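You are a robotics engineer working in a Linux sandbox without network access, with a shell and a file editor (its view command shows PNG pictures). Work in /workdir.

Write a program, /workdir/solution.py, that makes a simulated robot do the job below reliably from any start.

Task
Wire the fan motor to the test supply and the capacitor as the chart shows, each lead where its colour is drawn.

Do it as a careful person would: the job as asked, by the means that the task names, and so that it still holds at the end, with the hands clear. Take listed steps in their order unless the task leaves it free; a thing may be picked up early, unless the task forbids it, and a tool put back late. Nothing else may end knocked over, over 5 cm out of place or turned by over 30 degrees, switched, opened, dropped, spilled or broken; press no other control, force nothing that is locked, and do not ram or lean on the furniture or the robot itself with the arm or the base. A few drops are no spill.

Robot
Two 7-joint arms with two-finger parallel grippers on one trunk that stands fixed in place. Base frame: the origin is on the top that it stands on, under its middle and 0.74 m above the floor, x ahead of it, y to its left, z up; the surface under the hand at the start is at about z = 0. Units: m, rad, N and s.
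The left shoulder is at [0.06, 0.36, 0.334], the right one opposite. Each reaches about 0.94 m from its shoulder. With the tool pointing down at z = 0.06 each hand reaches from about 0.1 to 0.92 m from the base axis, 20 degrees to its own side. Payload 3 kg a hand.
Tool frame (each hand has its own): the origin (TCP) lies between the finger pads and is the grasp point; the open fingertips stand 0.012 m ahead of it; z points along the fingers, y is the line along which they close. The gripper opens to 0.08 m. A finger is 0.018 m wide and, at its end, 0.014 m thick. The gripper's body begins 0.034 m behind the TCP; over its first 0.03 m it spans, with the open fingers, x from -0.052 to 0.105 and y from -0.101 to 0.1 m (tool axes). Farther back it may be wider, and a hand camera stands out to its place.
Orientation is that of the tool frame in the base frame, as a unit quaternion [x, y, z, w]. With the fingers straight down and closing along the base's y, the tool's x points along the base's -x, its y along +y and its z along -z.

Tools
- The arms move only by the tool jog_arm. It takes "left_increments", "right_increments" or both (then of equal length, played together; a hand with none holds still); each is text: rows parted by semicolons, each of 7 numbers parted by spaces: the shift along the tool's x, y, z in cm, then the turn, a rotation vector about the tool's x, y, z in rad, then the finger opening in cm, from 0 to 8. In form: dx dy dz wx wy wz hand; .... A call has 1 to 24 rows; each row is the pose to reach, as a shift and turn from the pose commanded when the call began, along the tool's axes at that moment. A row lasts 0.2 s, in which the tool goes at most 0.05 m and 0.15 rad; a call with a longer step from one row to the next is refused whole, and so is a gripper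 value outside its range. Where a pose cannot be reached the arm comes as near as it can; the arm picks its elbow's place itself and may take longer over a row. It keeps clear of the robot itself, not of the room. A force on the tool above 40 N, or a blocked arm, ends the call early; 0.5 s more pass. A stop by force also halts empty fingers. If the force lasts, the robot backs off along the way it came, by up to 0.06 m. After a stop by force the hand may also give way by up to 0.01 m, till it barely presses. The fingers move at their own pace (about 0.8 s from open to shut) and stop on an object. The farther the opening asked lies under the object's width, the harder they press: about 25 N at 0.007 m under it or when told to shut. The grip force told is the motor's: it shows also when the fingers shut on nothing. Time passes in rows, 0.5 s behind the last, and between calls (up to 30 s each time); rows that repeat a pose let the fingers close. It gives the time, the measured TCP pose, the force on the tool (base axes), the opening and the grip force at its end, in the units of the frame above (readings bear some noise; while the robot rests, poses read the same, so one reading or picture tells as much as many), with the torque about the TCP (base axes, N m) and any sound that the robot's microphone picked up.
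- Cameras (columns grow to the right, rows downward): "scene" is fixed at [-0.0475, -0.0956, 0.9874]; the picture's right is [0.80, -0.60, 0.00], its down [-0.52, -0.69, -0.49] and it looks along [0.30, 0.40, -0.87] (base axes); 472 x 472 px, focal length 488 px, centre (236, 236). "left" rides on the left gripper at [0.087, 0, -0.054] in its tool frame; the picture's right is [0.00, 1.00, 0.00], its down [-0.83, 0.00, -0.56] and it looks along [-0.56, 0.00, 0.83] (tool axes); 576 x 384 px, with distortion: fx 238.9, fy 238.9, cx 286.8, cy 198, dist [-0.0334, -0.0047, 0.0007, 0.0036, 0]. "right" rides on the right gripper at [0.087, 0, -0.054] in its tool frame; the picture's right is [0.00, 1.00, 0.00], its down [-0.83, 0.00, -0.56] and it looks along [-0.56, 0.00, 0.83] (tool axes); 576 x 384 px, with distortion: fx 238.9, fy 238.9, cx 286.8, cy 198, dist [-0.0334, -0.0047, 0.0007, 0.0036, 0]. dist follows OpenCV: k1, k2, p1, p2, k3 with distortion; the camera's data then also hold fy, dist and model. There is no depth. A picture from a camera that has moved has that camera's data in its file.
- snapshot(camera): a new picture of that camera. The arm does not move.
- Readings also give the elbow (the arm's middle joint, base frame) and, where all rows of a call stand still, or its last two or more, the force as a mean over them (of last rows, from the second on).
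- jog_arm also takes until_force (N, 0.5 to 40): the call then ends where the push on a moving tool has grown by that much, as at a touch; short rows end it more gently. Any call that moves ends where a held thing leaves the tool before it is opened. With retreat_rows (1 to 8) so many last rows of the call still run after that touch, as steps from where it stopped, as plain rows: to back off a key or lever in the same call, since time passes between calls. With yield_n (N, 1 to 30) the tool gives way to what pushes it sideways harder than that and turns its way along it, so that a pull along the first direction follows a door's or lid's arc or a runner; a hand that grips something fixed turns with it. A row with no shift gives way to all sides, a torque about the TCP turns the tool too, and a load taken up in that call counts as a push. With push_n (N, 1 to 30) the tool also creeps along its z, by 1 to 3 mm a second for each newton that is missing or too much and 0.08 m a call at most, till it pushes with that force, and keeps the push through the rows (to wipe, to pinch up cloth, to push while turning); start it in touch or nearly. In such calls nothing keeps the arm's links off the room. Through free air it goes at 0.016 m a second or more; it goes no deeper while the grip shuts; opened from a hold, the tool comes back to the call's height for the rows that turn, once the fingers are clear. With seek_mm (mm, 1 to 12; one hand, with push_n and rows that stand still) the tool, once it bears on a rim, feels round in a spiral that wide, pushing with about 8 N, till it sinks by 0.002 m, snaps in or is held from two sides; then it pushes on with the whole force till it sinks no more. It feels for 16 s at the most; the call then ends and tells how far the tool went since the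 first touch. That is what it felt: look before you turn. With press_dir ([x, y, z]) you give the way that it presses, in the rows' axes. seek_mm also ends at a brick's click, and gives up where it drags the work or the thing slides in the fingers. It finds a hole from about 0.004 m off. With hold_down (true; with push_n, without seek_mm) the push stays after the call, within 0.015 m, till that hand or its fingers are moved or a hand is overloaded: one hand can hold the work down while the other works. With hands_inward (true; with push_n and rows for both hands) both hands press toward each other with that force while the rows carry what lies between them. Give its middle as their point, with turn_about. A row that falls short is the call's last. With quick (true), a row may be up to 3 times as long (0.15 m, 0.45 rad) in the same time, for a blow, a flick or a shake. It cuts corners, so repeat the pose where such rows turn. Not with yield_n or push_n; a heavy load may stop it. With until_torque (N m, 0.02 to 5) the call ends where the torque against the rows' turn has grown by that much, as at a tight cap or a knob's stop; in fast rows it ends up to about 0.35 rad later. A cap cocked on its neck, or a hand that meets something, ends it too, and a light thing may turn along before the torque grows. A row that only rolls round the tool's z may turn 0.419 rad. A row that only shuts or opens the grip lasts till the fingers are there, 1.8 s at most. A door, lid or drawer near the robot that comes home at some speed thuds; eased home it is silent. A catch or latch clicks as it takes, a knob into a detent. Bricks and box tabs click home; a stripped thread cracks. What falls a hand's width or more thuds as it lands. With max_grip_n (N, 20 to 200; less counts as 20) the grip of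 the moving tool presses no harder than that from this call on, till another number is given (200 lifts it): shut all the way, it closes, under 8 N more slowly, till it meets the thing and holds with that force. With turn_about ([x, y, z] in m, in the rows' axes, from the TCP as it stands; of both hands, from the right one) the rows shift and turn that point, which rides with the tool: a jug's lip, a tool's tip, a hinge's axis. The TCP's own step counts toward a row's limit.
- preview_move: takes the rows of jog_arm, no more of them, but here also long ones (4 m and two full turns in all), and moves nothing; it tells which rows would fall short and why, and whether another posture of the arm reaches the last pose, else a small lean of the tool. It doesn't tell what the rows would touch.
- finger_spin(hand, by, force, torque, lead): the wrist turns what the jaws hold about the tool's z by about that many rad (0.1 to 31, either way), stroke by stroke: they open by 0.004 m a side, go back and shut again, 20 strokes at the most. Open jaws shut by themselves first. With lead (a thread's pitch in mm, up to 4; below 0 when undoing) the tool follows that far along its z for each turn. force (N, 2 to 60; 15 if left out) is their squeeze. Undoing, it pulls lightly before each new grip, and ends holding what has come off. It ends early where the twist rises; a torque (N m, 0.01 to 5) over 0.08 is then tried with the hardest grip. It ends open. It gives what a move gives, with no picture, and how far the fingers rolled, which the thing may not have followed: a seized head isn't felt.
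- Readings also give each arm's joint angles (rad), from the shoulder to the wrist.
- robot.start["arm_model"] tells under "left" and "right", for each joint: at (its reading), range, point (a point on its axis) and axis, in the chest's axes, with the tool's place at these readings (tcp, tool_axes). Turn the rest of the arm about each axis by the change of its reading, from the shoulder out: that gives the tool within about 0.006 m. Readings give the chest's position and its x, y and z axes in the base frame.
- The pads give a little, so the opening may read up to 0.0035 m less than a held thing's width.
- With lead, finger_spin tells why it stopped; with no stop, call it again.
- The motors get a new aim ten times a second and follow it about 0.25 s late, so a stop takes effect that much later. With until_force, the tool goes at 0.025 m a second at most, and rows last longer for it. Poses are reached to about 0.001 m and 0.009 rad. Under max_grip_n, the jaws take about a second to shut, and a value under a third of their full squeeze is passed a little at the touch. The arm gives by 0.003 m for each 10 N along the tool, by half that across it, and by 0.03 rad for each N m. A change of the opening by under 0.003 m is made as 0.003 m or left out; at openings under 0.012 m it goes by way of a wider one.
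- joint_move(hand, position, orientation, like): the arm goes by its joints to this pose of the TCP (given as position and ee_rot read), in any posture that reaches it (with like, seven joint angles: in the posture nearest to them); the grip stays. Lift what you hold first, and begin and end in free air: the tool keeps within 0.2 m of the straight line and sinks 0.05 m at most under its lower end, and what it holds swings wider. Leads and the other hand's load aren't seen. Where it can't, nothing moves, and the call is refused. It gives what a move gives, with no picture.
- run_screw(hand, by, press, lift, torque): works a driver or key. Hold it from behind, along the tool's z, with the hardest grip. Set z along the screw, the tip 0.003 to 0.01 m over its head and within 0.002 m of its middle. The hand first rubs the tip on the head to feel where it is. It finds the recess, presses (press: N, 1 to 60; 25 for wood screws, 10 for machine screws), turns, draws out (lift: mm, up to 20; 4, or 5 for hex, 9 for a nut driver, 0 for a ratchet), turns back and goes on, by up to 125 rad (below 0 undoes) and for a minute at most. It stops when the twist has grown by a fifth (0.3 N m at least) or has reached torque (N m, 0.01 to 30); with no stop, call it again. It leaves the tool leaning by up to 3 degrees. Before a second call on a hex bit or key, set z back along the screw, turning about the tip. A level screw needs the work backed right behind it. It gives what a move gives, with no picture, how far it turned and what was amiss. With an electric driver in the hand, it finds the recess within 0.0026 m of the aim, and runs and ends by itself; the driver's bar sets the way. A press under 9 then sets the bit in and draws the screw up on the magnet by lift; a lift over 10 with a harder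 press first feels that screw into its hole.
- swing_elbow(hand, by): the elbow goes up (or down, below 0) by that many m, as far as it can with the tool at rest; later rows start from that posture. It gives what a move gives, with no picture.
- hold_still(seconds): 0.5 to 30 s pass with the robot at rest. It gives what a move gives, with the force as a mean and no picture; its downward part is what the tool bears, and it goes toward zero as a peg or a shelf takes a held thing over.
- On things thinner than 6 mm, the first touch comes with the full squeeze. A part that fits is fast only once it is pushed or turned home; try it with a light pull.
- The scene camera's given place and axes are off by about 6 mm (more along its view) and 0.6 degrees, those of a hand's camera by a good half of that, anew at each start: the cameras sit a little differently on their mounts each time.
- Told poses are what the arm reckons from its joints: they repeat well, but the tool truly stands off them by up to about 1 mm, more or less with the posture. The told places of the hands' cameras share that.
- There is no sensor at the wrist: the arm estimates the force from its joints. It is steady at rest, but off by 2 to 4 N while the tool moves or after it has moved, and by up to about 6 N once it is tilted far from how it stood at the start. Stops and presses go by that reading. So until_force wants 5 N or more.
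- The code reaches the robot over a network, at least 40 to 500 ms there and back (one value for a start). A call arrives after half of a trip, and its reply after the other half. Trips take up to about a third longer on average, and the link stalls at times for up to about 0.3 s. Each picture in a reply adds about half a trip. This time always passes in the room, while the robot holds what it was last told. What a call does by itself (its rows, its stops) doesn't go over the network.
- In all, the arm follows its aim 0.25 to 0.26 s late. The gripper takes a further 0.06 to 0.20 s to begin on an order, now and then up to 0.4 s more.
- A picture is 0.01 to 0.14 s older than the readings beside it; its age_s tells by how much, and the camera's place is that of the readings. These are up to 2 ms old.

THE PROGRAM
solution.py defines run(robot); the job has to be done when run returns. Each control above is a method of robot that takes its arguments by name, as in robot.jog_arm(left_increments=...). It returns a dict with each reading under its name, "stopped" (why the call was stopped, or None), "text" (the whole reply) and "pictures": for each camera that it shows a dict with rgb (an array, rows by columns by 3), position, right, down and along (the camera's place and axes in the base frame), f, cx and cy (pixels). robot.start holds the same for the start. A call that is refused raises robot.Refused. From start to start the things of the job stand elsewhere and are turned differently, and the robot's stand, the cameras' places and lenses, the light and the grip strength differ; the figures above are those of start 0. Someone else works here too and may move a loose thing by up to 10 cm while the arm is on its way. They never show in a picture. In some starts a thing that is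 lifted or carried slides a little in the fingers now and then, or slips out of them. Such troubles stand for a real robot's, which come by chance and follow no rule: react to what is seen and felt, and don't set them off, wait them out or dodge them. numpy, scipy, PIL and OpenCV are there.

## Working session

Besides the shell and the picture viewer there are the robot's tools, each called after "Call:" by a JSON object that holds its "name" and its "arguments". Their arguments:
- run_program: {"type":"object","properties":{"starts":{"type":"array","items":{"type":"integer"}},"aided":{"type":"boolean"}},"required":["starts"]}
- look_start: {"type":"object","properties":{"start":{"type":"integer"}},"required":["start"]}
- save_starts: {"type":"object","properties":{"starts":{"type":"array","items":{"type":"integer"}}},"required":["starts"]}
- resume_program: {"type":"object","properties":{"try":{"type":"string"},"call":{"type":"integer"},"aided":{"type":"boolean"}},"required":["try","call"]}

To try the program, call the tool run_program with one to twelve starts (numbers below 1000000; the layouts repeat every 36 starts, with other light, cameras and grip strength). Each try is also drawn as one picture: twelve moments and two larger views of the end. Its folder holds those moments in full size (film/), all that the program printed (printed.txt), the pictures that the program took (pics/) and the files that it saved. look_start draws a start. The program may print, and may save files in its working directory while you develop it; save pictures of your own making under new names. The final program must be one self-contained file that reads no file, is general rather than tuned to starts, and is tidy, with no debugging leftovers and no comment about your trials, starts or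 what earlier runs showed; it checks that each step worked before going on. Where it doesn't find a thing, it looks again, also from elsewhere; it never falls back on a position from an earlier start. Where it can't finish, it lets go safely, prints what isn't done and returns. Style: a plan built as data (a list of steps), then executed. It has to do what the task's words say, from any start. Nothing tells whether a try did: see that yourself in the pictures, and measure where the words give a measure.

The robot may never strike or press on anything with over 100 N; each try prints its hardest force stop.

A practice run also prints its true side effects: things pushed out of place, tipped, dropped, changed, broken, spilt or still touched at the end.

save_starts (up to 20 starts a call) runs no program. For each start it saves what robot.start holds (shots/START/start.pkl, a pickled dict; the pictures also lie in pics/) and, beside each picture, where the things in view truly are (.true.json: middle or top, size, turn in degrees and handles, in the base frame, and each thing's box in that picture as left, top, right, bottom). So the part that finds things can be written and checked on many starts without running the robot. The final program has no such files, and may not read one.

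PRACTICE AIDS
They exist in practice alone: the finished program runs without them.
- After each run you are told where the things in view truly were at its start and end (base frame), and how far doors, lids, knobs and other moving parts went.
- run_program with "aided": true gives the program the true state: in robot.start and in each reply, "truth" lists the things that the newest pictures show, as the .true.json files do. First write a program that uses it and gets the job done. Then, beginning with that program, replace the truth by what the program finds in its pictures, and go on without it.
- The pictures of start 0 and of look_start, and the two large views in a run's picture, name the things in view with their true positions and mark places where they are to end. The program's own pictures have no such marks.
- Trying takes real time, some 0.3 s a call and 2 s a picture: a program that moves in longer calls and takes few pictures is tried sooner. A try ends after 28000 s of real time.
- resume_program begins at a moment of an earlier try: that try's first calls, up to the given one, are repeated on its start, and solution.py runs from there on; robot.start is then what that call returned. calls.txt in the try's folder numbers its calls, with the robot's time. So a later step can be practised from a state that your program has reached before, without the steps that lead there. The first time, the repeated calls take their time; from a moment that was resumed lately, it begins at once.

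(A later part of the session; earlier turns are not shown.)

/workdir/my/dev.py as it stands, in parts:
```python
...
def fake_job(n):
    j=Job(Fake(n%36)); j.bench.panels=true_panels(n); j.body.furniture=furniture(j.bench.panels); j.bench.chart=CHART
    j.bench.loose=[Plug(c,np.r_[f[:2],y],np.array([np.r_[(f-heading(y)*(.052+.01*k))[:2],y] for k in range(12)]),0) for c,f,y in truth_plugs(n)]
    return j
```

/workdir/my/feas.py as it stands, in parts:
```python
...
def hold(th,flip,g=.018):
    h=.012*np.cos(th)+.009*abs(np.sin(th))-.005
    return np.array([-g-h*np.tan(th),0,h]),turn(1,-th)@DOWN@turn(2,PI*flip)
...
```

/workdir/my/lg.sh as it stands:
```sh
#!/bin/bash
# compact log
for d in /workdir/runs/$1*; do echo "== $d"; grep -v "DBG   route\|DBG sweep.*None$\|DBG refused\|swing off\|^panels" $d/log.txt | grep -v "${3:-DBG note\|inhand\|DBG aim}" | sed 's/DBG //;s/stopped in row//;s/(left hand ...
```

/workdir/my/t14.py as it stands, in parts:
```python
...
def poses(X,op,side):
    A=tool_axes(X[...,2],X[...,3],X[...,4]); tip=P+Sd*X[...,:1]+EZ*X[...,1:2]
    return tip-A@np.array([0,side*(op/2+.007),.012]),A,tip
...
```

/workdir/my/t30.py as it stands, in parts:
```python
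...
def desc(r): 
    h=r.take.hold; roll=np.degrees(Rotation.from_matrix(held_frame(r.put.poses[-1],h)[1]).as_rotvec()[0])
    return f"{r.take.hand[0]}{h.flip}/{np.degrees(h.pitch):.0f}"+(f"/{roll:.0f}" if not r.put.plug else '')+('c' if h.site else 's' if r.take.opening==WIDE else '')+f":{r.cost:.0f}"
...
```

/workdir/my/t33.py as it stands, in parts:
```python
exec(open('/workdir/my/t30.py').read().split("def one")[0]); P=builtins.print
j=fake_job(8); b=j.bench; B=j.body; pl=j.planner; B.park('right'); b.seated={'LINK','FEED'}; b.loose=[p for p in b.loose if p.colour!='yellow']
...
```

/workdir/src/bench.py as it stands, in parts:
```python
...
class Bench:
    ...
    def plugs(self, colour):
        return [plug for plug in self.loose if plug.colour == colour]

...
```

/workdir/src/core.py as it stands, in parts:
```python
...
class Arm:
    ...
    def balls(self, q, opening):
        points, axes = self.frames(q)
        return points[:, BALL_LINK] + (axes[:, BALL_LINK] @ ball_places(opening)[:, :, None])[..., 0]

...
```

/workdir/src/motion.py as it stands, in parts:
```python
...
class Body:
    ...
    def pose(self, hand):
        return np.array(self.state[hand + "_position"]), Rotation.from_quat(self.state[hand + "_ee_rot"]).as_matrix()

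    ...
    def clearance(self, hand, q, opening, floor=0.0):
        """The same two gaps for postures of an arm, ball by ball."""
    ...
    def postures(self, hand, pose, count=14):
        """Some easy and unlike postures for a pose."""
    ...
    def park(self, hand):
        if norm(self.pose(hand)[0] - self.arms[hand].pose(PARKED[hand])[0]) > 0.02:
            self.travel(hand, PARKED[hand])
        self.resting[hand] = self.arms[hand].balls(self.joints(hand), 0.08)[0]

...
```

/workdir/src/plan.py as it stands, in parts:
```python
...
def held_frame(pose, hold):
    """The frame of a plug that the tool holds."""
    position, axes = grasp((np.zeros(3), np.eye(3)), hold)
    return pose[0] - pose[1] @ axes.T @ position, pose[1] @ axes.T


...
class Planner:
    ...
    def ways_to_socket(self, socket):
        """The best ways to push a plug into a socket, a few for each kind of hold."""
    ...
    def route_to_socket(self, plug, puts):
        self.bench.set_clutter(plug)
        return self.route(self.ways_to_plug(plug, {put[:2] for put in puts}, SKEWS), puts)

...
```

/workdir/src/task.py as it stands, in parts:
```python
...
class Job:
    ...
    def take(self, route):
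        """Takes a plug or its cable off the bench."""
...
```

```bash
cd /workdir; bash my/lg.sh 038 190 "DBG note\|DBG aim"; ls runs/038_start8/*.png runs/038_start5/*.png | wc -l
```

```text
== /workdir/runs/038_start5
noway left [-2.473, -0.885, 1.234, 2.964, 1.201, 1.471, -2.449] [-1.454, 0.4, 2.764, 2.956, 2.6, -0.48, -0.384] 0.0301
the left arm found no way
noway left [-2.473, -0.885, 1.234, 2.964, 1.201, 1.471, -2.449] [-1.264, 0.254, 2.745, 2.928, 2.476, -0.489, -0.027] 0.0301
the left arm found no way
GO yellow(0.139,0.220,112) l1/40 skew -> (0.170,0.185,90) cost 5.8 t 80 snap 8
 grip inhand [7.6 0.7 0. ] tilt 90 w 0.0117 t 104.4
GO yellow(0.168,0.191,96) l1/35 -> socket cost 10.2 t 115 snap 10
 grip inhand [2.2 0. 0.3] tilt 90 w 0.0122 t 135.8
 W 1 [0.164 0.145 0.1 ] [93. -0. 1.] [([0.095, 0.192, 0.007], 14.0, 90)]
 W 2 [0.188 0.086 0.193] [93. 0. -0.] [([0.095, 0.148, 0.007], 112.0, 87)]
 W 3 [0.212 0.027 0.281] [92. 4. -0.] [([0.142, 0.039, 0.015], 156.0, 62)]
 W 4 [ 0.22 -0.027 0.363] [92. 16. 2.] [([0.223, -0.114, 0.035], 174.0, 3)]
 W 5 [0.221 0.015 0.283] [89. 6. -1.] [([0.239, -0.11, 0.023], 162.0, 41)]
 W 6 [0.222 0.044 0.234] [90. 4. -1.] [([0.199, -0.116, 0.009], -128.0, 76)]
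 W 7 [0.222 0.105 0.149] [85. 3. -1.] [([0.19, -0.12, 0.007], -120.0, 90)]
 W 8 [0.229 0.139 0.113] [63. -0. -6.] [([0.19, -0.12, 0.007], -120.0, 90)]
 W 9 [0.241 0.143 0.087] [51. -2. -9.] [([0.19, -0.119, 0.007], -119.0, 90)]
 W 10 [0.253 0.152 0.044] [11. 15. 0.] [([0.175, -0.11, 0.007], 146.0, 88)]
 W 11 [0.244 0.286 0.076] [13. 31. 15.] [([0.151, -0.025, 0.007], 174.0, 90)]
 W 12 [0.269 0.358 0.09 ] [-11. 30. -22.] [([0.148, 0.073, 0.007], 169.0, 90)]
 W 13 [0.246 0.389 0.078] [-11. 23. -30.] [([0.143, 0.093, 0.007], 174.0, 90)]
 W 14 [0.236 0.47 0.07 ] [ -0. -0. -30.] [([0.132, 0.153, 0.007], 172.0, 90)]
 before inhand [ 1.9 -0.1 0.2] tilt 90 w 0.0122 t 205.9
seek LINK [-7.6 0.8 0.1] False [-1.2, -0.4, 0.0] : it sank and bears again, or is held from
push LINK [-2.7 1.2 0.2] True [-1.6, 0.2, -0.5] : the force on the tool changed by as much
GO yellow(0.131,0.141,-99) r1/0 -> socket cost 12.5 t 237 snap 12
 grip inhand [ 2.9 -0.4 -0.2] tilt 90 w 0.0122 t 268.9
 before inhand [ 2.8 -0.2 -0.5] tilt 90 w 0.0122 t 287.0
seek FEED [-9.5 0.8 1.6] False [-0.3, -0.2, -1.1] ): it sank and bears again, or is held fro
push FEED [-4.6 0.9 1.3] True [0.2, -0.1, -1.5] d): the force on the tool changed by as mu
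GO blue(0.350,0.081,57) r1/0 -> socket cost 7.4 t 310 snap 14
 grip inhand [2.1 0.4 1.1] tilt 90 w 0.0122 t 331.4
 W 15 [0.333 0.054 0.095] [62. 1. -0.] [([0.3, 0.1, 0.007], -32.0, 90)]
 W 16 [0.303 0.022 0.179] [70. 2. 0.] [([0.287, 0.104, 0.007], 64.0, 90)]
 W 17 [ 0.271 -0.006 0.263] [78. 1. -0.] [([0.271, 0.054, 0.012], 119.0, 69)]
 W 18 [ 0.236 -0.029 0.346] [86. -1. -0.] [([0.227, -0.062, 0.026], 149.0, 33)]
 W 19 [ 0.221 -0.002 0.318] [89. -0. 0.] [([0.225, -0.07, 0.023], 157.0, 43)]
 W 20 [0.221 0.054 0.218] [89. 1. -0.] [([0.216, -0.055, 0.012], 111.0, 69)]
 W 21 [0.222 0.106 0.138] [81. 2. -1.] [([0.221, 0.062, 0.007], -33.0, 90)]
 W 22 [0.228 0.15 0.117] [58. 1. -0.] [([0.239, 0.085, 0.007], -112.0, 90)]
 W 23 [0.232 0.192 0.104] [33. 0. -0.] [([0.244, 0.087, 0.007], -104.0, 90)]
 W 24 [0.234 0.254 0.102] [13. 1. 2.] [([0.244, 0.089, 0.007], 59.0, 90)]
 W 25 [0.247 0.325 0.076] [2. 5. 7.] [([0.248, 0.102, 0.007], 50.0, 90)]
 W 26 [0.231 0.422 0.093] [-4. 13. 20.] [([0.234, 0.13, 0.007], 20.0, 90)]
 W 27 [0.235 0.43 0.071] [ 0. 0. 20.] [([0.234, 0.13, 0.007], 20.0, 90)]
 before inhand [1.9 0.1 0.3] tilt 91 w 0.0122 t 386.9
seek START [-8.8 0.6 -0.1] False [-1.0, 0.6, -0.3] ): it sank and bears again, or is held fro
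push START [-3.3 0.7 0.1] True [-0.7, 0.8, -0.3] d): the force on the tool changed by as mu
GO blue(0.239,0.121,-70) r1/0 skew -> socket cost 7.7 t 413 snap 16
 grip inhand [ 5.2 -0.6 0.7] tilt 90 w 0.0122 t 439.0
 before inhand [4.8 0.3 0.3] tilt 90 w 0.0122 t 459.5
seek OUT [-11.2 -0. 0.4] False [-0.4, 1.3, -0.2] ): it sank and bears again, or is held fro
push OUT [-6. -0. -0.2] True [1.1, 1.9, -1.5] d): the force on the tool changed by as mu
end 483.8 [np.str_('FEED'), 'LINK', np.str_('OUT'), 'START']
== /workdir/runs/038_start8
GO yellow(0.199,0.103,121) l1/20 -> socket cost 7.6 t 73 snap 8
 grip inhand [ 1.8 -0.6 -0.4] tilt 90 w 0.0119 t 96.6
 W 1 [0.206 0.075 0.099] [115. -0. -0.] [([0.16, 0.066, 0.008], 32.0, 90)]
 W 2 [0.216 0.039 0.188] [107. -0. 0.] [([0.149, 0.06, 0.007], 121.0, 89)]
 W 3 [0.219 0.003 0.277] [99. 1. -1.] [([0.158, 0.035, 0.013], 170.0, 67)]
 W 4 [ 0.219 -0.033 0.359] [93. 7. -1.] [([0.212, -0.114, 0.03], 171.0, 6)]
 W 5 [0.221 0.01 0.292] [90. 3. -1.] [([0.231, -0.114, 0.023], 159.0, 42)]
 W 6 [0.221 0.038 0.242] [90. 0. -1.] [([0.193, -0.115, 0.009], -141.0, 75)]
 W 7 [0.222 0.101 0.148] [87. 0. -3.] [([0.186, -0.116, 0.007], 154.0, 90)]
 W 8 [0.23 0.121 0.112] [ 71. -1. -10.] [([0.186, -0.116, 0.007], 155.0, 90)]
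 W 9 [0.25 0.12 0.08] [ 58. -3. -15.] [([0.186, -0.115, 0.007], -159.0, 90)]
 W 10 [0.274 0.101 0.053] [ 32. 2. -13.] [([0.186, -0.114, 0.007], -77.0, 90)]
 W 11 [0.258 0.136 0.059] [22. 8. -7.] [([0.174, -0.106, 0.007], 142.0, 90)]
 W 12 [0.227 0.209 0.088] [ 6. 19. 1.] [([0.166, -0.102, 0.007], -178.0, 90)]
 W 13 [0.27 0.311 0.09 ] [ -5. 21. -15.] [([0.151, 0.016, 0.007], 171.0, 90)]
 W 14 [0.252 0.39 0.079] [ -7. 12. -24.] [([0.142, 0.085, 0.007], 174.0, 90)]
 W 15 [0.244 0.403 0.077] [ -6. 11. -23.] [([0.14, 0.098, 0.007], 174.0, 90)]
sweep False 3 0.12 [ 0.39 -0.12 0.06 0.04 -0.08 -0.03 0.48] [0.223 0.409 0.09 ] 2 changed by as much as was asked; 
 W 16 [0.264 0.339 0.083] [ -5. 21. -17.] [([0.14, 0.094, 0.007], 175.0, 90)]
 W 17 [0.256 0.237 0.098] [ 3. 19. -1.] [([0.152, 0.089, 0.007], -16.0, 90)]
 W 18 [0.233 0.155 0.069] [16. 12. -3.] [([0.149, 0.088, 0.007], -9.0, 90)]
 W 19 [0.275 0.102 0.053] [ 32. 2. -13.] [([0.122, 0.064, 0.007], -34.0, 90)]
 W 20 [0.266 0.102 0.062] [ 47. -2. -16.] [([0.119, 0.064, 0.007], -43.0, 90)]
 W 21 [0.225 0.117 0.124] [78. -0. -7.] [([0.114, 0.062, 0.007], -55.0, 90)]
 W 22 [0.221 0.069 0.192] [89. 1. -1.] [([0.099, 0.072, 0.007], -156.0, 90)]
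 W 23 [0.22 0.009 0.292] [90. 2. -1.] [([0.133, 0.027, 0.014], -156.0, 65)]
 W 24 [ 0.219 -0.033 0.359] [93. 8. -1.] [([0.206, -0.072, 0.029], -162.0, 14)]
 W 25 [0.22 0.003 0.277] [99. 2. -1.] [([0.21, -0.064, 0.013], -126.0, 66)]
 W 26 [0.216 0.04 0.189] [107. -0. 0.] [([0.183, -0.073, 0.007], -125.0, 90)]
 W 27 [0.206 0.074 0.1 ] [114. -0. -0.] [([0.183, -0.073, 0.007], 164.0, 90)]
 W 28 [0.197 0.102 0.034] [121. 0. 0.] [([0.18, -0.057, 0.007], 129.0, 90)]
the left hand was held up on its way
GO yellow(0.194,0.104,93) l1/35 -> socket cost 10.4 t 260 snap 12
 grip inhand [ 0.8 -0.5 0.2] tilt 90 w 0.0122 t 281.4
 W 29 [0.205 0.072 0.111] [92. -0. 0.] [([0.189, -0.066, 0.007], 134.0, 90)]
 W 30 [0.218 0.029 0.214] [91. 1. -0.] [([0.189, -0.071, 0.009], -158.0, 75)]
 W 31 [ 0.219 -0.001 0.291] [92. 7. 1.] [([0.183, -0.08, 0.022], -138.0, 45)]
 W 32 [ 0.222 -0.024 0.354] [93. 15. 3.] [([0.259, -0.082, 0.037], -156.0, 3)]
 W 33 [0.22 0.015 0.285] [90. 6. -1.] [([0.268, -0.071, 0.026], -163.0, 32)]
 W 34 [0.221 0.073 0.188] [89. 3. -1.] [([0.269, -0.058, 0.009], -116.0, 78)]
 W 35 [0.225 0.123 0.13 ] [75. 2. -3.] [([0.265, -0.058, 0.007], 167.0, 90)]
 W 36 [0.233 0.145 0.1 ] [57. -2. -7.] [([0.265, -0.059, 0.007], 166.0, 90)]
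 W 37 [0.241 0.143 0.086] [51. -2. -9.] [([0.265, -0.059, 0.007], 172.0, 90)]
 W 38 [0.255 0.142 0.067] [ 44. -3. -10.] [([0.265, -0.058, 0.007], -162.0, 90)]
 W 39 [0.279 0.119 0.031] [20. 5. -6.] [([0.265, -0.058, 0.007], -23.0, 90)]
 W 40 [0.251 0.153 0.043] [11. 15. 0.] [([0.265, -0.058, 0.007], 177.0, 90)]
 W 41 [0.243 0.286 0.075] [13. 31. 15.] [([0.237, -0.023, 0.007], -175.0, 90)]
 W 42 [0.268 0.358 0.089] [-11. 31. -22.] [([0.215, 0.068, 0.007], -179.0, 90)]
 W 43 [0.227 0.448 0.069] [ -3. 15. -28.] [([0.196, 0.154, 0.007], 179.0, 90)]
 W 44 [0.235 0.469 0.07 ] [ 0. -0. -30.] [([0.194, 0.167, 0.007], 177.0, 90)]
 before inhand [0.6 0.5 0.5] tilt 90 w 0.0122 t 360.4
seek LINK [-5.2 -0.6 -0.1] False [-2.6, -2.4, 0.5] : it sank and bears again, or is held from
push LINK [ 0.3 -0.5 0.1] True [-2.1, -3.4, 0.1] : the force on the tool changed by as much
noway left [-2.185, 0.621, 0.567, 2.775, -2.51, -0.415, -2.112] [-1.728, -0.139, 2.153, 2.613, -2.493, -0.462, -1.723] 0.0201
the left arm found no way
GO yellow(0.191,0.158,-95) r1/0 skew -> socket cost 14.0 t 396 snap 14
 grip inhand [ 6.5 -0.6 0.5] tilt 90 w 0.0122 t 422.1
 before inhand [ 6.9 -0.4 0.1] tilt 90 w 0.0122 t 446.4
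seek FEED [-9.1 0.7 -0.3] False [0.1, -1.9, -0.4] ): it sank and bears again, or is held fro
push FEED [-5.6 0.1 0. ] True [0.0, -2.2, 0.1] d): the force on the tool changed by as mu
GO blue(0.379,0.122,95) r1/0 -> socket cost 7.9 t 484 snap 17
 grip inhand [ 3.6 -0.1 0. ] tilt 90 w 0.0119 t 511.2
 W 45 [0.348 0.088 0.104] [94. 1. 1.] [([0.322, 0.105, 0.009], 4.0, 90)]
 W 46 [0.304 0.045 0.198] [93. 1. 1.] [([0.316, 0.103, 0.007], 83.0, 87)]
 W 47 [0.261 0.002 0.291] [91. 2. 1.] [([0.273, 0.01, 0.014], 149.0, 64)]
 W 48 [ 0.224 -0.026 0.364] [91. -2. -0.] [([0.237, -0.058, 0.028], 163.0, 24)]
 W 49 [0.221 0.024 0.273] [90. 1. -0.] [([0.229, -0.078, 0.017], 144.0, 57)]
 W 50 [0.22 0.081 0.174] [87. 2. -0.] [([0.233, -0.028, 0.009], 0.0, 75)]
 W 51 [0.223 0.128 0.127] [71. 1. -0.] [([0.251, -0.012, 0.007], -104.0, 90)]
 W 52 [0.23 0.17 0.109] [46. 1. -0.] [([0.253, -0.011, 0.007], -180.0, 90)]
 W 53 [0.232 0.217 0.103] [23. 0. -0.] [([0.251, -0.009, 0.007], 48.0, 90)]
 W 54 [0.236 0.291 0.084] [6. 3. 4.] [([0.247, 0.031, 0.007], 37.0, 90)]
 W 55 [0.251 0.366 0.078] [ 0. 4. 12.] [([0.227, 0.095, 0.007], 29.0, 90)]
 W 56 [0.234 0.429 0.07 ] [-0. 0. 20.] [([0.219, 0.121, 0.007], 17.0, 90)]
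 before inhand [3.4 0.1 1.3] tilt 95 w 0.0119 t 574.0
seek START [-8.9 0.6 -1.6] False [-1.4, 0.5, 0.2] ): it sank and bears again, or is held fro
push START [-3.4 0.4 -1. ] True [-26.5, -8.7, 3.6] 
GO blue(0.222,0.118,-70) r1/6 skew -> socket cost 6.1 t 608 snap 19
 grip inhand [ 7. -0.3 0.7] tilt 90 w 0.0122 t 634.9
 before inhand [ 7.6 -0.2 0.9] tilt 90 w 0.0122 t 654.7
seek OUT [-12.7 -0. 0.5] False [0.0, -0.5, -0.2] ): it sank and bears again, or is held fro
push OUT [-7. -0.5 0.4] True [-0.1, -0.1, -1.4] d): the force on the tool changed by as mu
end 681.3 [np.str_('FEED'), 'LINK', np.str_('OUT'), 'START']
85
```

```bash
cd /workdir; cat my/m.py | head -20; python my/m.py 4 0.8 0.7 runs/038_start5/w{03,04,05,06,07,08,10,11}.png; cp my/z.png my/z1.png; python - <<'E'
import cv2,numpy as np
ims=[]
for i in (17,18,19,20,21,22,24,27):
    im=cv2.imread(f'/workdir/runs/038_start5/w{i:02d}.png')[190:472,100:400]
    im=cv2.resize((255*(im/255.)**.7).astype(np.uint8),None,fx=1.5,fy=1.5,interpolation=cv2.INTER_CUBIC); cv2.putText(im,str(i),(5,18),0,.6,(0,255,255),2); ims.append(im)
cv2.imwrite('/workdir/my/z.png',np.vstack([np.hstack(ims[:4]),np.hstack(ims[4:])]))
E
```

```text
import sys,glob,cv2,numpy as np
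# usage: m.py cols scale gamma files...
cols=int(sys.argv[1]);k=float(sys.argv[2]);g=float(sys.argv[3]);fs=sys.argv[4:]
ims=[]
for f in fs:
    im=cv2.imread(f); im=(255*(im/255.)**g).astype(np.uint8)
    if im.shape[:2]!=(384,576):
        s=min(384/im.shape[0],576/im.shape[1]); a=cv2.resize(im,None,fx=s,fy=s,interpolation=cv2.INTER_AREA); im=np.zeros((384,576,3),np.uint8); im[:a.shape[0],:a.shape[1]]=a
    im=cv2.resize(im,None,fx=k,fy=k,interpolation=cv2.INTER_CUBIC if k>1 else cv2.INTER_AREA); cv2.putText(im,f.split('/')[-3][-8:]+' '+f.split('/')[-1][:-4],(3,14),0,.5,(0,255,0),1); ims.append(im)
while len(ims)%cols: ims.append(ims[0]*0)
cv2.imwrite('/workdir/my/z.png',np.vstack([np.hstack(ims[i:i+cols]) for i in range(0,len(ims),cols)]))
```

View /workdir/my/z1.png

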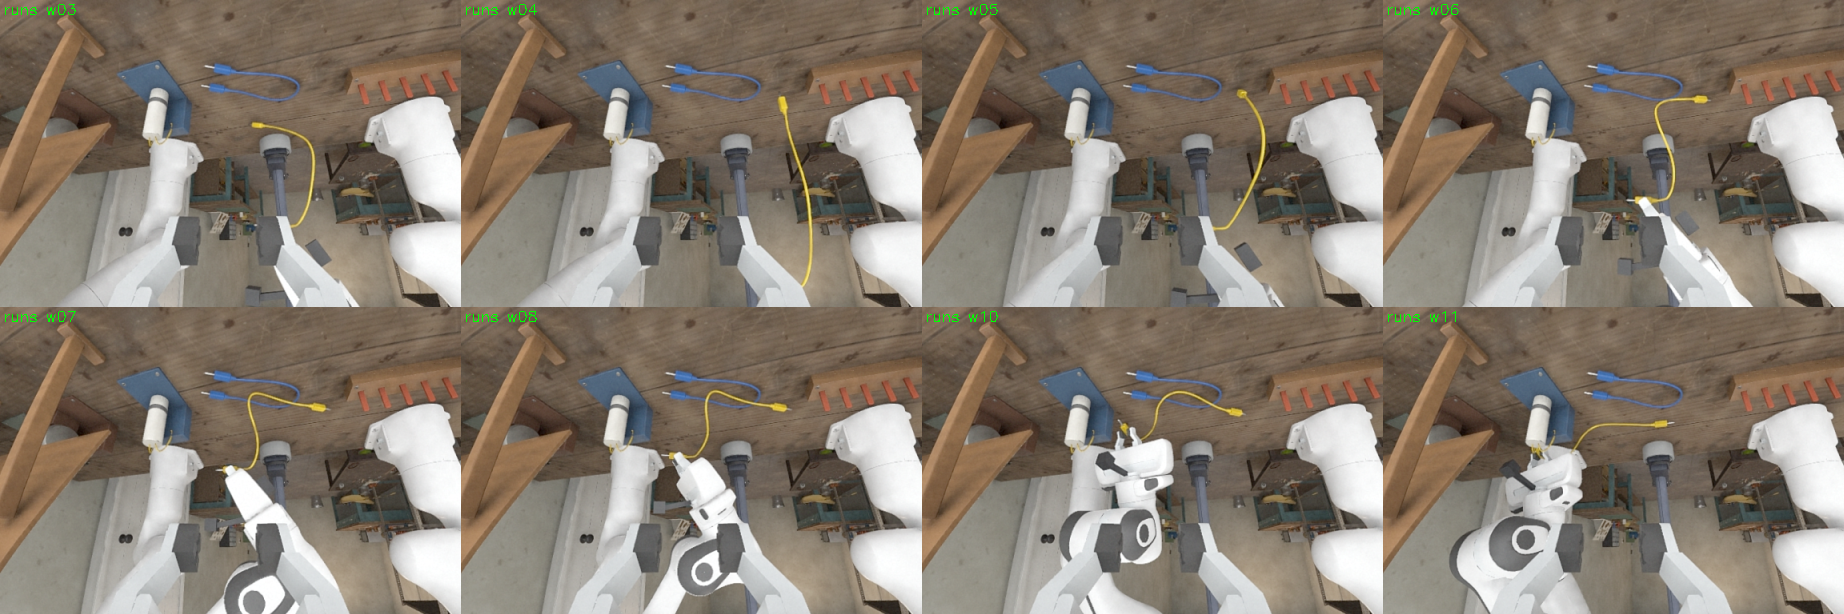

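View /workdir/my/z.png

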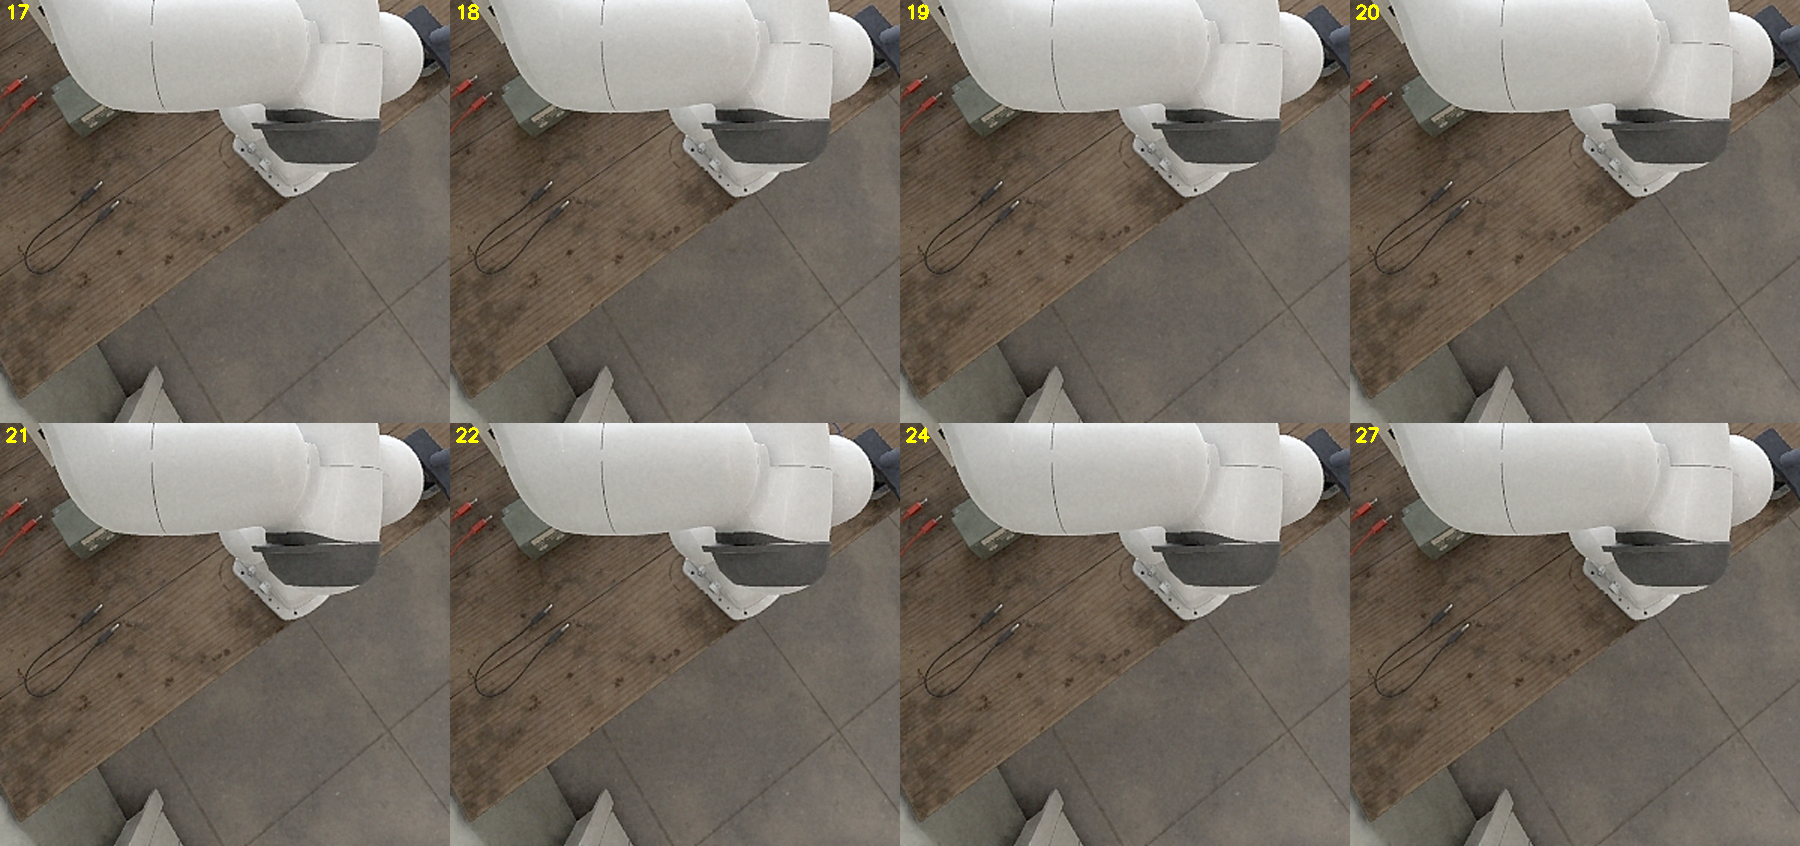

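```bash
cd /workdir; grep -n "DBG sweep\|refused\|swing off\|DBG   route" runs/038_start8/log.txt | head -34 | cut -c1-200; grep -n "" runs/038_start8/calls.txt | sed -n '60,90p' | cut -c1-220
```

```text
1:DBG refused left [2.39, -1.09, -1.1, 2.94, -1.0, 1.81, -3.6] [2.01, -1.17, -0.89, 2.87, -0.73, 1.53, -3.08] [0.008, 0.047] it found no way there; nothing moved
2:DBG sweep True 4 0.08 [-0.04  0.05  0.04  0.    0.02 -0.05 -0.03] [0.166 0.172 0.207] None
3:DBG sweep True 2 0.1 [-0.05  0.08  0.05  0.01  0.03 -0.07 -0.05] [0.166 0.185 0.191] None
7:DBG   route yellow [0.199 0.103 2.109] left 0 18 0.016 None cost 0.3 1.1 112.6 50
8:DBG   route yellow [0.199 0.103 2.109] left 1 20 0.02 None cost 0.2 1.9 5.0 50
9:DBG   route yellow [0.199 0.103 2.109] left 0 10 0.016 None cost 0.8 1.6 112.8 50
10:DBG   route yellow [0.199 0.103 2.109] left 1 20 0.024 None cost 0.2 2.8 4.9 51
16:DBG sweep True 4 0.02 [ 0.    0.02  0.   -0.01 -0.01  0.02  0.01] [0.216 0.053 0.109] None
18:DBG sweep True 4 0.13 [ 0.02  0.13  0.01 -0.01 -0.07  0.09  0.05] [0.223 0.017 0.198] None
20:DBG sweep True 4 0.07 [ 0.03  0.06 -0.   -0.01 -0.04  0.05  0.04] [ 0.223 -0.021  0.288] None
22:DBG sweep True 4 0.18 [ 0.11  0.18 -0.01 -0.02 -0.12  0.11  0.11] [ 0.22  -0.055  0.372] None
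24:DBG sweep True 4 0.12 [ 0.08  0.12 -0.04 -0.01 -0.09  0.07  0.07] [ 0.22  -0.014  0.303] None
26:DBG sweep True 2 0.19 [ 0.13  0.18 -0.08 -0.02 -0.13  0.12  0.12] [0.22  0.014 0.253] None
28:DBG sweep True 4 0.13 [ 0.11  0.14 -0.12 -0.02 -0.12  0.1   0.1 ] [0.22  0.077 0.158] None
30:DBG sweep True 3 0.15 [ 0.14  0.09 -0.15 -0.01 -0.1   0.08  0.06] [0.22  0.099 0.122] None
32:DBG sweep True 2 0.22 [ 0.22  0.03 -0.23 -0.   -0.02  0.02  0.01] [0.234 0.101 0.089] None
34:DBG sweep True 2 0.02 [ 0.02 -0.01 -0.01  0.    0.01 -0.   -0.  ] [0.253 0.091 0.064] None
36:DBG sweep True 1 0.35 [-0.01  0.    0.01 -0.   -0.03  0.01  0.04] [0.237 0.129 0.072] None
38:DBG sweep True 4 0.04 [-0.02  0.03  0.03 -0.01 -0.06  0.01  0.06] [0.208 0.207 0.106] None
40:DBG sweep True 4 0.16 [ 0.04 -0.   -0.04  0.    0.01 -0.    0.  ] [0.252 0.315 0.108] None
42:DBG sweep True 4 0.06 [-0.05  0.02  0.06 -0.01 -0.04  0.    0.05] [0.231 0.397 0.093] None
44:DBG sweep False 3 0.12 [ 0.39 -0.12  0.06  0.04 -0.08 -0.03  0.48] [0.223 0.409 0.09 ] stopped in row 2 (left hand): the force on the tool changed by as much as was asked; the commanded pose now li
46:DBG sweep True 4 0.03 [ 0.05 -0.01 -0.05 -0.    0.02 -0.   -0.  ] [0.246 0.343 0.1  ] None
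48:DBG sweep True 4 0.2 [-0.01  0.03  0.01 -0.01 -0.05  0.01  0.05] [0.236 0.236 0.116] None
50:DBG sweep True 4 0.02 [ 0.02 -0.03 -0.02  0.    0.04 -0.02 -0.04] [0.212 0.15  0.085] None
52:DBG sweep True 2 0.12 [ 0.11 -0.11 -0.09 -0.04 -0.11 -0.11  0.17] [0.254 0.091 0.064] None
54:DBG sweep True 1 0.29 [ 0.22 -0.06 -0.21  0.01  0.06 -0.06 -0.03] [0.248 0.086 0.071] None
56:DBG sweep True 4 0.05 [-0.06 -0.04  0.07  0.    0.04 -0.03 -0.03] [0.218 0.094 0.134] None
58:DBG sweep True 4 0.17 [-0.17 -0.13  0.16  0.02  0.13 -0.08 -0.12] [0.22  0.045 0.203] None
60:DBG sweep True 4 0.1 [-0.08 -0.09  0.05  0.01  0.07 -0.05 -0.06] [ 0.22  -0.014  0.303] None
62:DBG sweep True 4 0.21 [-0.2  -0.21  0.09  0.02  0.17 -0.12 -0.15] [ 0.22  -0.056  0.372] None
64:DBG sweep True 4 0.16 [-0.08 -0.16  0.02  0.02  0.11 -0.09 -0.1 ] [ 0.224 -0.02   0.288] None
66:DBG sweep True 4 0.18 [-0.04 -0.18  0.    0.02  0.11 -0.12 -0.09] [0.223 0.017 0.199] None
68:DBG sweep True 4 0.18 [ 0.02 -0.18 -0.02  0.01  0.1  -0.14 -0.07] [0.216 0.053 0.11 ] None
60:60 138.1 s jog_arm
61:61 138.4 s snapshot
62:62 139.6 s joint_move
63:63 141.8 s jog_arm
64:64 142.1 s snapshot
65:65 143.3 s joint_move
66:66 145.8 s jog_arm
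67:67 146.0 s snapshot
68:68 149.0 s jog_arm
69:69 149.2 s snapshot
70:70 154.1 s jog_arm
71:71 154.3 s snapshot
72:72 160.7 s jog_arm
73:73 161.0 s snapshot
74:74 165.3 s jog_arm
75:75 165.6 s snapshot
76:76 167.6 s jog_arm
77:77 167.8 s snapshot
78:78 171.6 s jog_arm
79:79 171.8 s snapshot
80:80 177.8 s jog_arm
81:81 178.0 s snapshot
82:82 183.1 s jog_arm
83:83 183.4 s snapshot
84:84 187.3 s jog_arm
85:85 187.6 s snapshot
86:86 188.9 s joint_move
87:87 190.3 s jog_arm
88:88 190.6 s snapshot
89:89 191.9 s joint_move
90:90 195.7 s jog_arm
```

```bash
cd /workdir; cat > my/t36.py <<'E'
exec(open('/workdir/my/t30.py').read().split("def one")[0]); P=builtins.print
j=fake_job(8); b=j.bench; B=j.body; pl=j.planner; B.park('right')
H=sorted(b.plugs('yellow'),key=b.leads_the_way)[-1]; puts=pl.ways_to_socket('LINK')
for w in puts: P(w.hand,w.hold.flip,round(np.degrees(w.hold.pitch)),w.hold.back,np.degrees(Rotation.from_matrix(held_frame(w.poses[-1],w.hold)[1]).as_rotvec()[0]).round(),w.costs.min().round(1),w.postures[w.costs.argmin()].round(2))
r=pl.route_to_socket(H,puts); h=r.take.hand; A=B.arms[h]; P(desc(r))
def rep(q):
    own,room=B.clearance(h,q[None],.013); pts=A.balls(q[None],.013)[0]; o,F=held_frame(A.pose(q),r.take.hold)
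    i=np.where(~TOOL,own[0],9).argmin(); t=np.where(TOOL,own[0],9).argmin(); k=room[0].argmin()
    P(q.round(2),o.round(3),Rotation.from_matrix(F).as_euler('ZYX',degrees=True).round(),'own %.0f L%d'%(1e3*own[0,i],BALL_LINK[i]),'tool %.0f'%(1e3*own[0,t]),'room %.0f L%d'%(1e3*room[0,k],BALL_LINK[k]),pts[k].round(2))
for q in r.path[-22:]: rep(q)
P(A.range.T)
E
python my/t36.py
```

```text
left 0 18 0.016 -20.0 1.1 [-1.85  0.31  0.46  2.84 -2.46 -0.38  1.13]
left 0 10 0.016 -10.0 1.8 [ 1.55 -0.13 -2.72  2.9  -2.46 -0.28  1.31]
left 0 10 0.016 -20.0 1.6 [-1.27  0.26  0.06  2.79 -2.48 -0.45  1.31]
left 1 20 0.02 -20.0 1.9 [-2.07  0.37  0.65  2.83 -2.6  -0.35 -1.9 ]
left 0 25 0.016 -30.0 1.8 [ 1.09 -0.54 -2.57  2.73 -2.68 -0.46  1.31]
left 0 25 0.012 -20.0 2.1 [-2.11  0.39  0.55  2.89 -2.36 -0.35  0.87]
left 0 18 0.02 -30.0 2.6 [ 1.26 -0.48 -2.61  2.69 -2.75 -0.5   1.49]
left 0 31 0.012 -30.0 2.1 [-2.21  0.61  0.62  2.74 -2.68 -0.43  1.22]
left 1 35 0.012 -30.0 2.8 [-2.62  0.95  1.16  2.75  2.68 -0.42 -0.83]
left 1 20 0.024 -30.0 2.8 [-1.93  0.49  0.53  2.71 -2.73 -0.49 -1.72]
left 0 31 0.012 -20.0 3.3 [-2.42  0.57  0.8   2.85 -2.67 -0.27  1.13]
left 1 35 0.012 -20.0 5.9 [ 0.47 -0.82 -1.87  2.86  2.67 -0.26 -0.83]
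l1/20/-20:7
[-0.96  0.35  2.03  2.81 -0.81  0.91  0.02] [0.225 0.116 0.125] [78.  0. -7.] own 54 L5 tool 87 room 76 L8 [0.12 0.08 0.18]
[-1.01  0.28  2.08  2.85 -0.9   0.83  0.01] [0.23  0.121 0.112] [ 72.  -1. -10.] own 41 L5 tool 94 room 76 L8 [0.12 0.1  0.16]
[-1.05  0.18  2.12  2.88 -1.01  0.72  0.01] [0.238 0.124 0.097] [ 65.  -2. -13.] own 28 L5 tool 104 room 73 L8 [0.21 0.11 0.1 ]
[-1.1   0.04  2.15  2.88 -1.15  0.56  0.04] [0.249 0.119 0.08 ] [ 58.  -3. -15.] own 19 L5 tool 117 room 64 L8 [0.26 0.16 0.17]
[-1.14 -0.14  2.16  2.83 -1.37  0.34  0.09] [0.266 0.102 0.062] [ 47.  -2. -17.] own 15 L5 tool 122 room 51 L8 [0.27 0.16 0.15]
[-1.14 -0.28  2.05  2.77 -1.74  0.05  0.15] [0.274 0.101 0.053] [ 32.   2. -13.] own 15 L5 tool 110 room 42 L8 [0.3  0.15 0.14]
[-1.07 -0.33  1.87  2.78 -2.04 -0.17  0.19] [0.257 0.135 0.059] [22.  8. -7.] own 17 L5 tool 76 room 20 L8 [0.3  0.18 0.14]
[-0.95 -0.34  1.74  2.8  -2.19 -0.3   0.19] [0.232 0.154 0.069] [16. 13. -3.] own 21 L5 tool 53 room 18 L8 [0.29 0.19 0.15]
[-0.89 -0.36  1.62  2.82 -2.29 -0.37  0.17] [0.226 0.183 0.078] [14. 15.  0.] own 24 L5 tool 35 room 17 L8 [0.29 0.21 0.16]
[-0.88 -0.35  1.55  2.84 -2.36 -0.39  0.12] [0.226 0.204 0.083] [11. 16.  2.] own 20 L6 tool 29 room 19 L8 [0.3  0.21 0.16]
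[-0.9  -0.3   1.51  2.84 -2.42 -0.41  0.02] [0.227 0.209 0.088] [ 6. 18.  1.] own 16 L6 tool 36 room 22 L8 [0.3  0.21 0.16]
[-0.94 -0.25  1.35  2.83 -2.51 -0.41 -0.12] [0.255 0.236 0.099] [ 3. 19. -1.] own 12 L6 tool 56 room 27 L8 [0.24 0.22 0.11]
[-0.97 -0.15  1.19  2.81 -2.59 -0.41 -0.28] [0.28  0.259 0.107] [-1. 19. -5.] own 17 L6 tool 70 room 18 L8 [0.26 0.24 0.14]
[-1.03 -0.03  1.01  2.82 -2.65 -0.39 -0.47] [0.28  0.289 0.101] [-3. 20. -9.] own 16 L6 tool 58 room 24 L8 [0.26 0.28 0.12]
[-1.09  0.08  0.87  2.84 -2.67 -0.38 -0.67] [0.271 0.312 0.091] [ -5.  21. -15.] own 17 L6 tool 42 room 28 L8 [0.25 0.3  0.11]
[-1.19  0.14  0.77  2.85 -2.68 -0.36 -0.86] [0.263 0.337 0.083] [ -5.  21. -18.] own 18 L6 tool 30 room 23 L8 [0.25 0.44 0.11]
[-1.32  0.19  0.7   2.86 -2.68 -0.36 -1.04] [0.256 0.361 0.078] [ -5.  19. -20.] own 19 L6 tool 22 room 22 L8 [0.24 0.47 0.1 ]
[-1.45  0.22  0.67  2.86 -2.67 -0.35 -1.21] [0.252 0.382 0.077] [ -5.  16. -21.] own 22 L6 tool 18 room 19 L8 [0.23 0.4  0.09]
[-1.58  0.27  0.67  2.86 -2.66 -0.37 -1.39] [0.251 0.39  0.078] [ -7.  12. -23.] own 23 L6 tool 16 room 20 L8 [0.23 0.41 0.08]
[-1.78  0.26  0.6   2.85 -2.69 -0.34 -1.56] [0.228 0.447 0.072] [ -0.  10. -20.] own 30 L6 tool 17 room 35 L8 [0.29 0.49 0.15]
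[-1.94  0.32  0.61  2.84 -2.66 -0.34 -1.7 ] [0.226 0.46  0.071] [  2.   6. -21.] own 32 L6 tool 21 room 42 L8 [0.28 0.5  0.15]
[-2.07  0.41  0.65  2.82 -2.64 -0.32 -1.87] [0.234 0.47  0.07 ] [ -0.   0. -20.] own 35 L7 tool 20 room 40 L8 [0.21 0.49 0.07]
[[-2.8623 -1.7279 -2.8623  0.1047 -2.8623 -0.576  -3.6477]
 [ 2.8623  1.7279  2.8623  3.0369  2.8623  3.1241  2.0769]]
```

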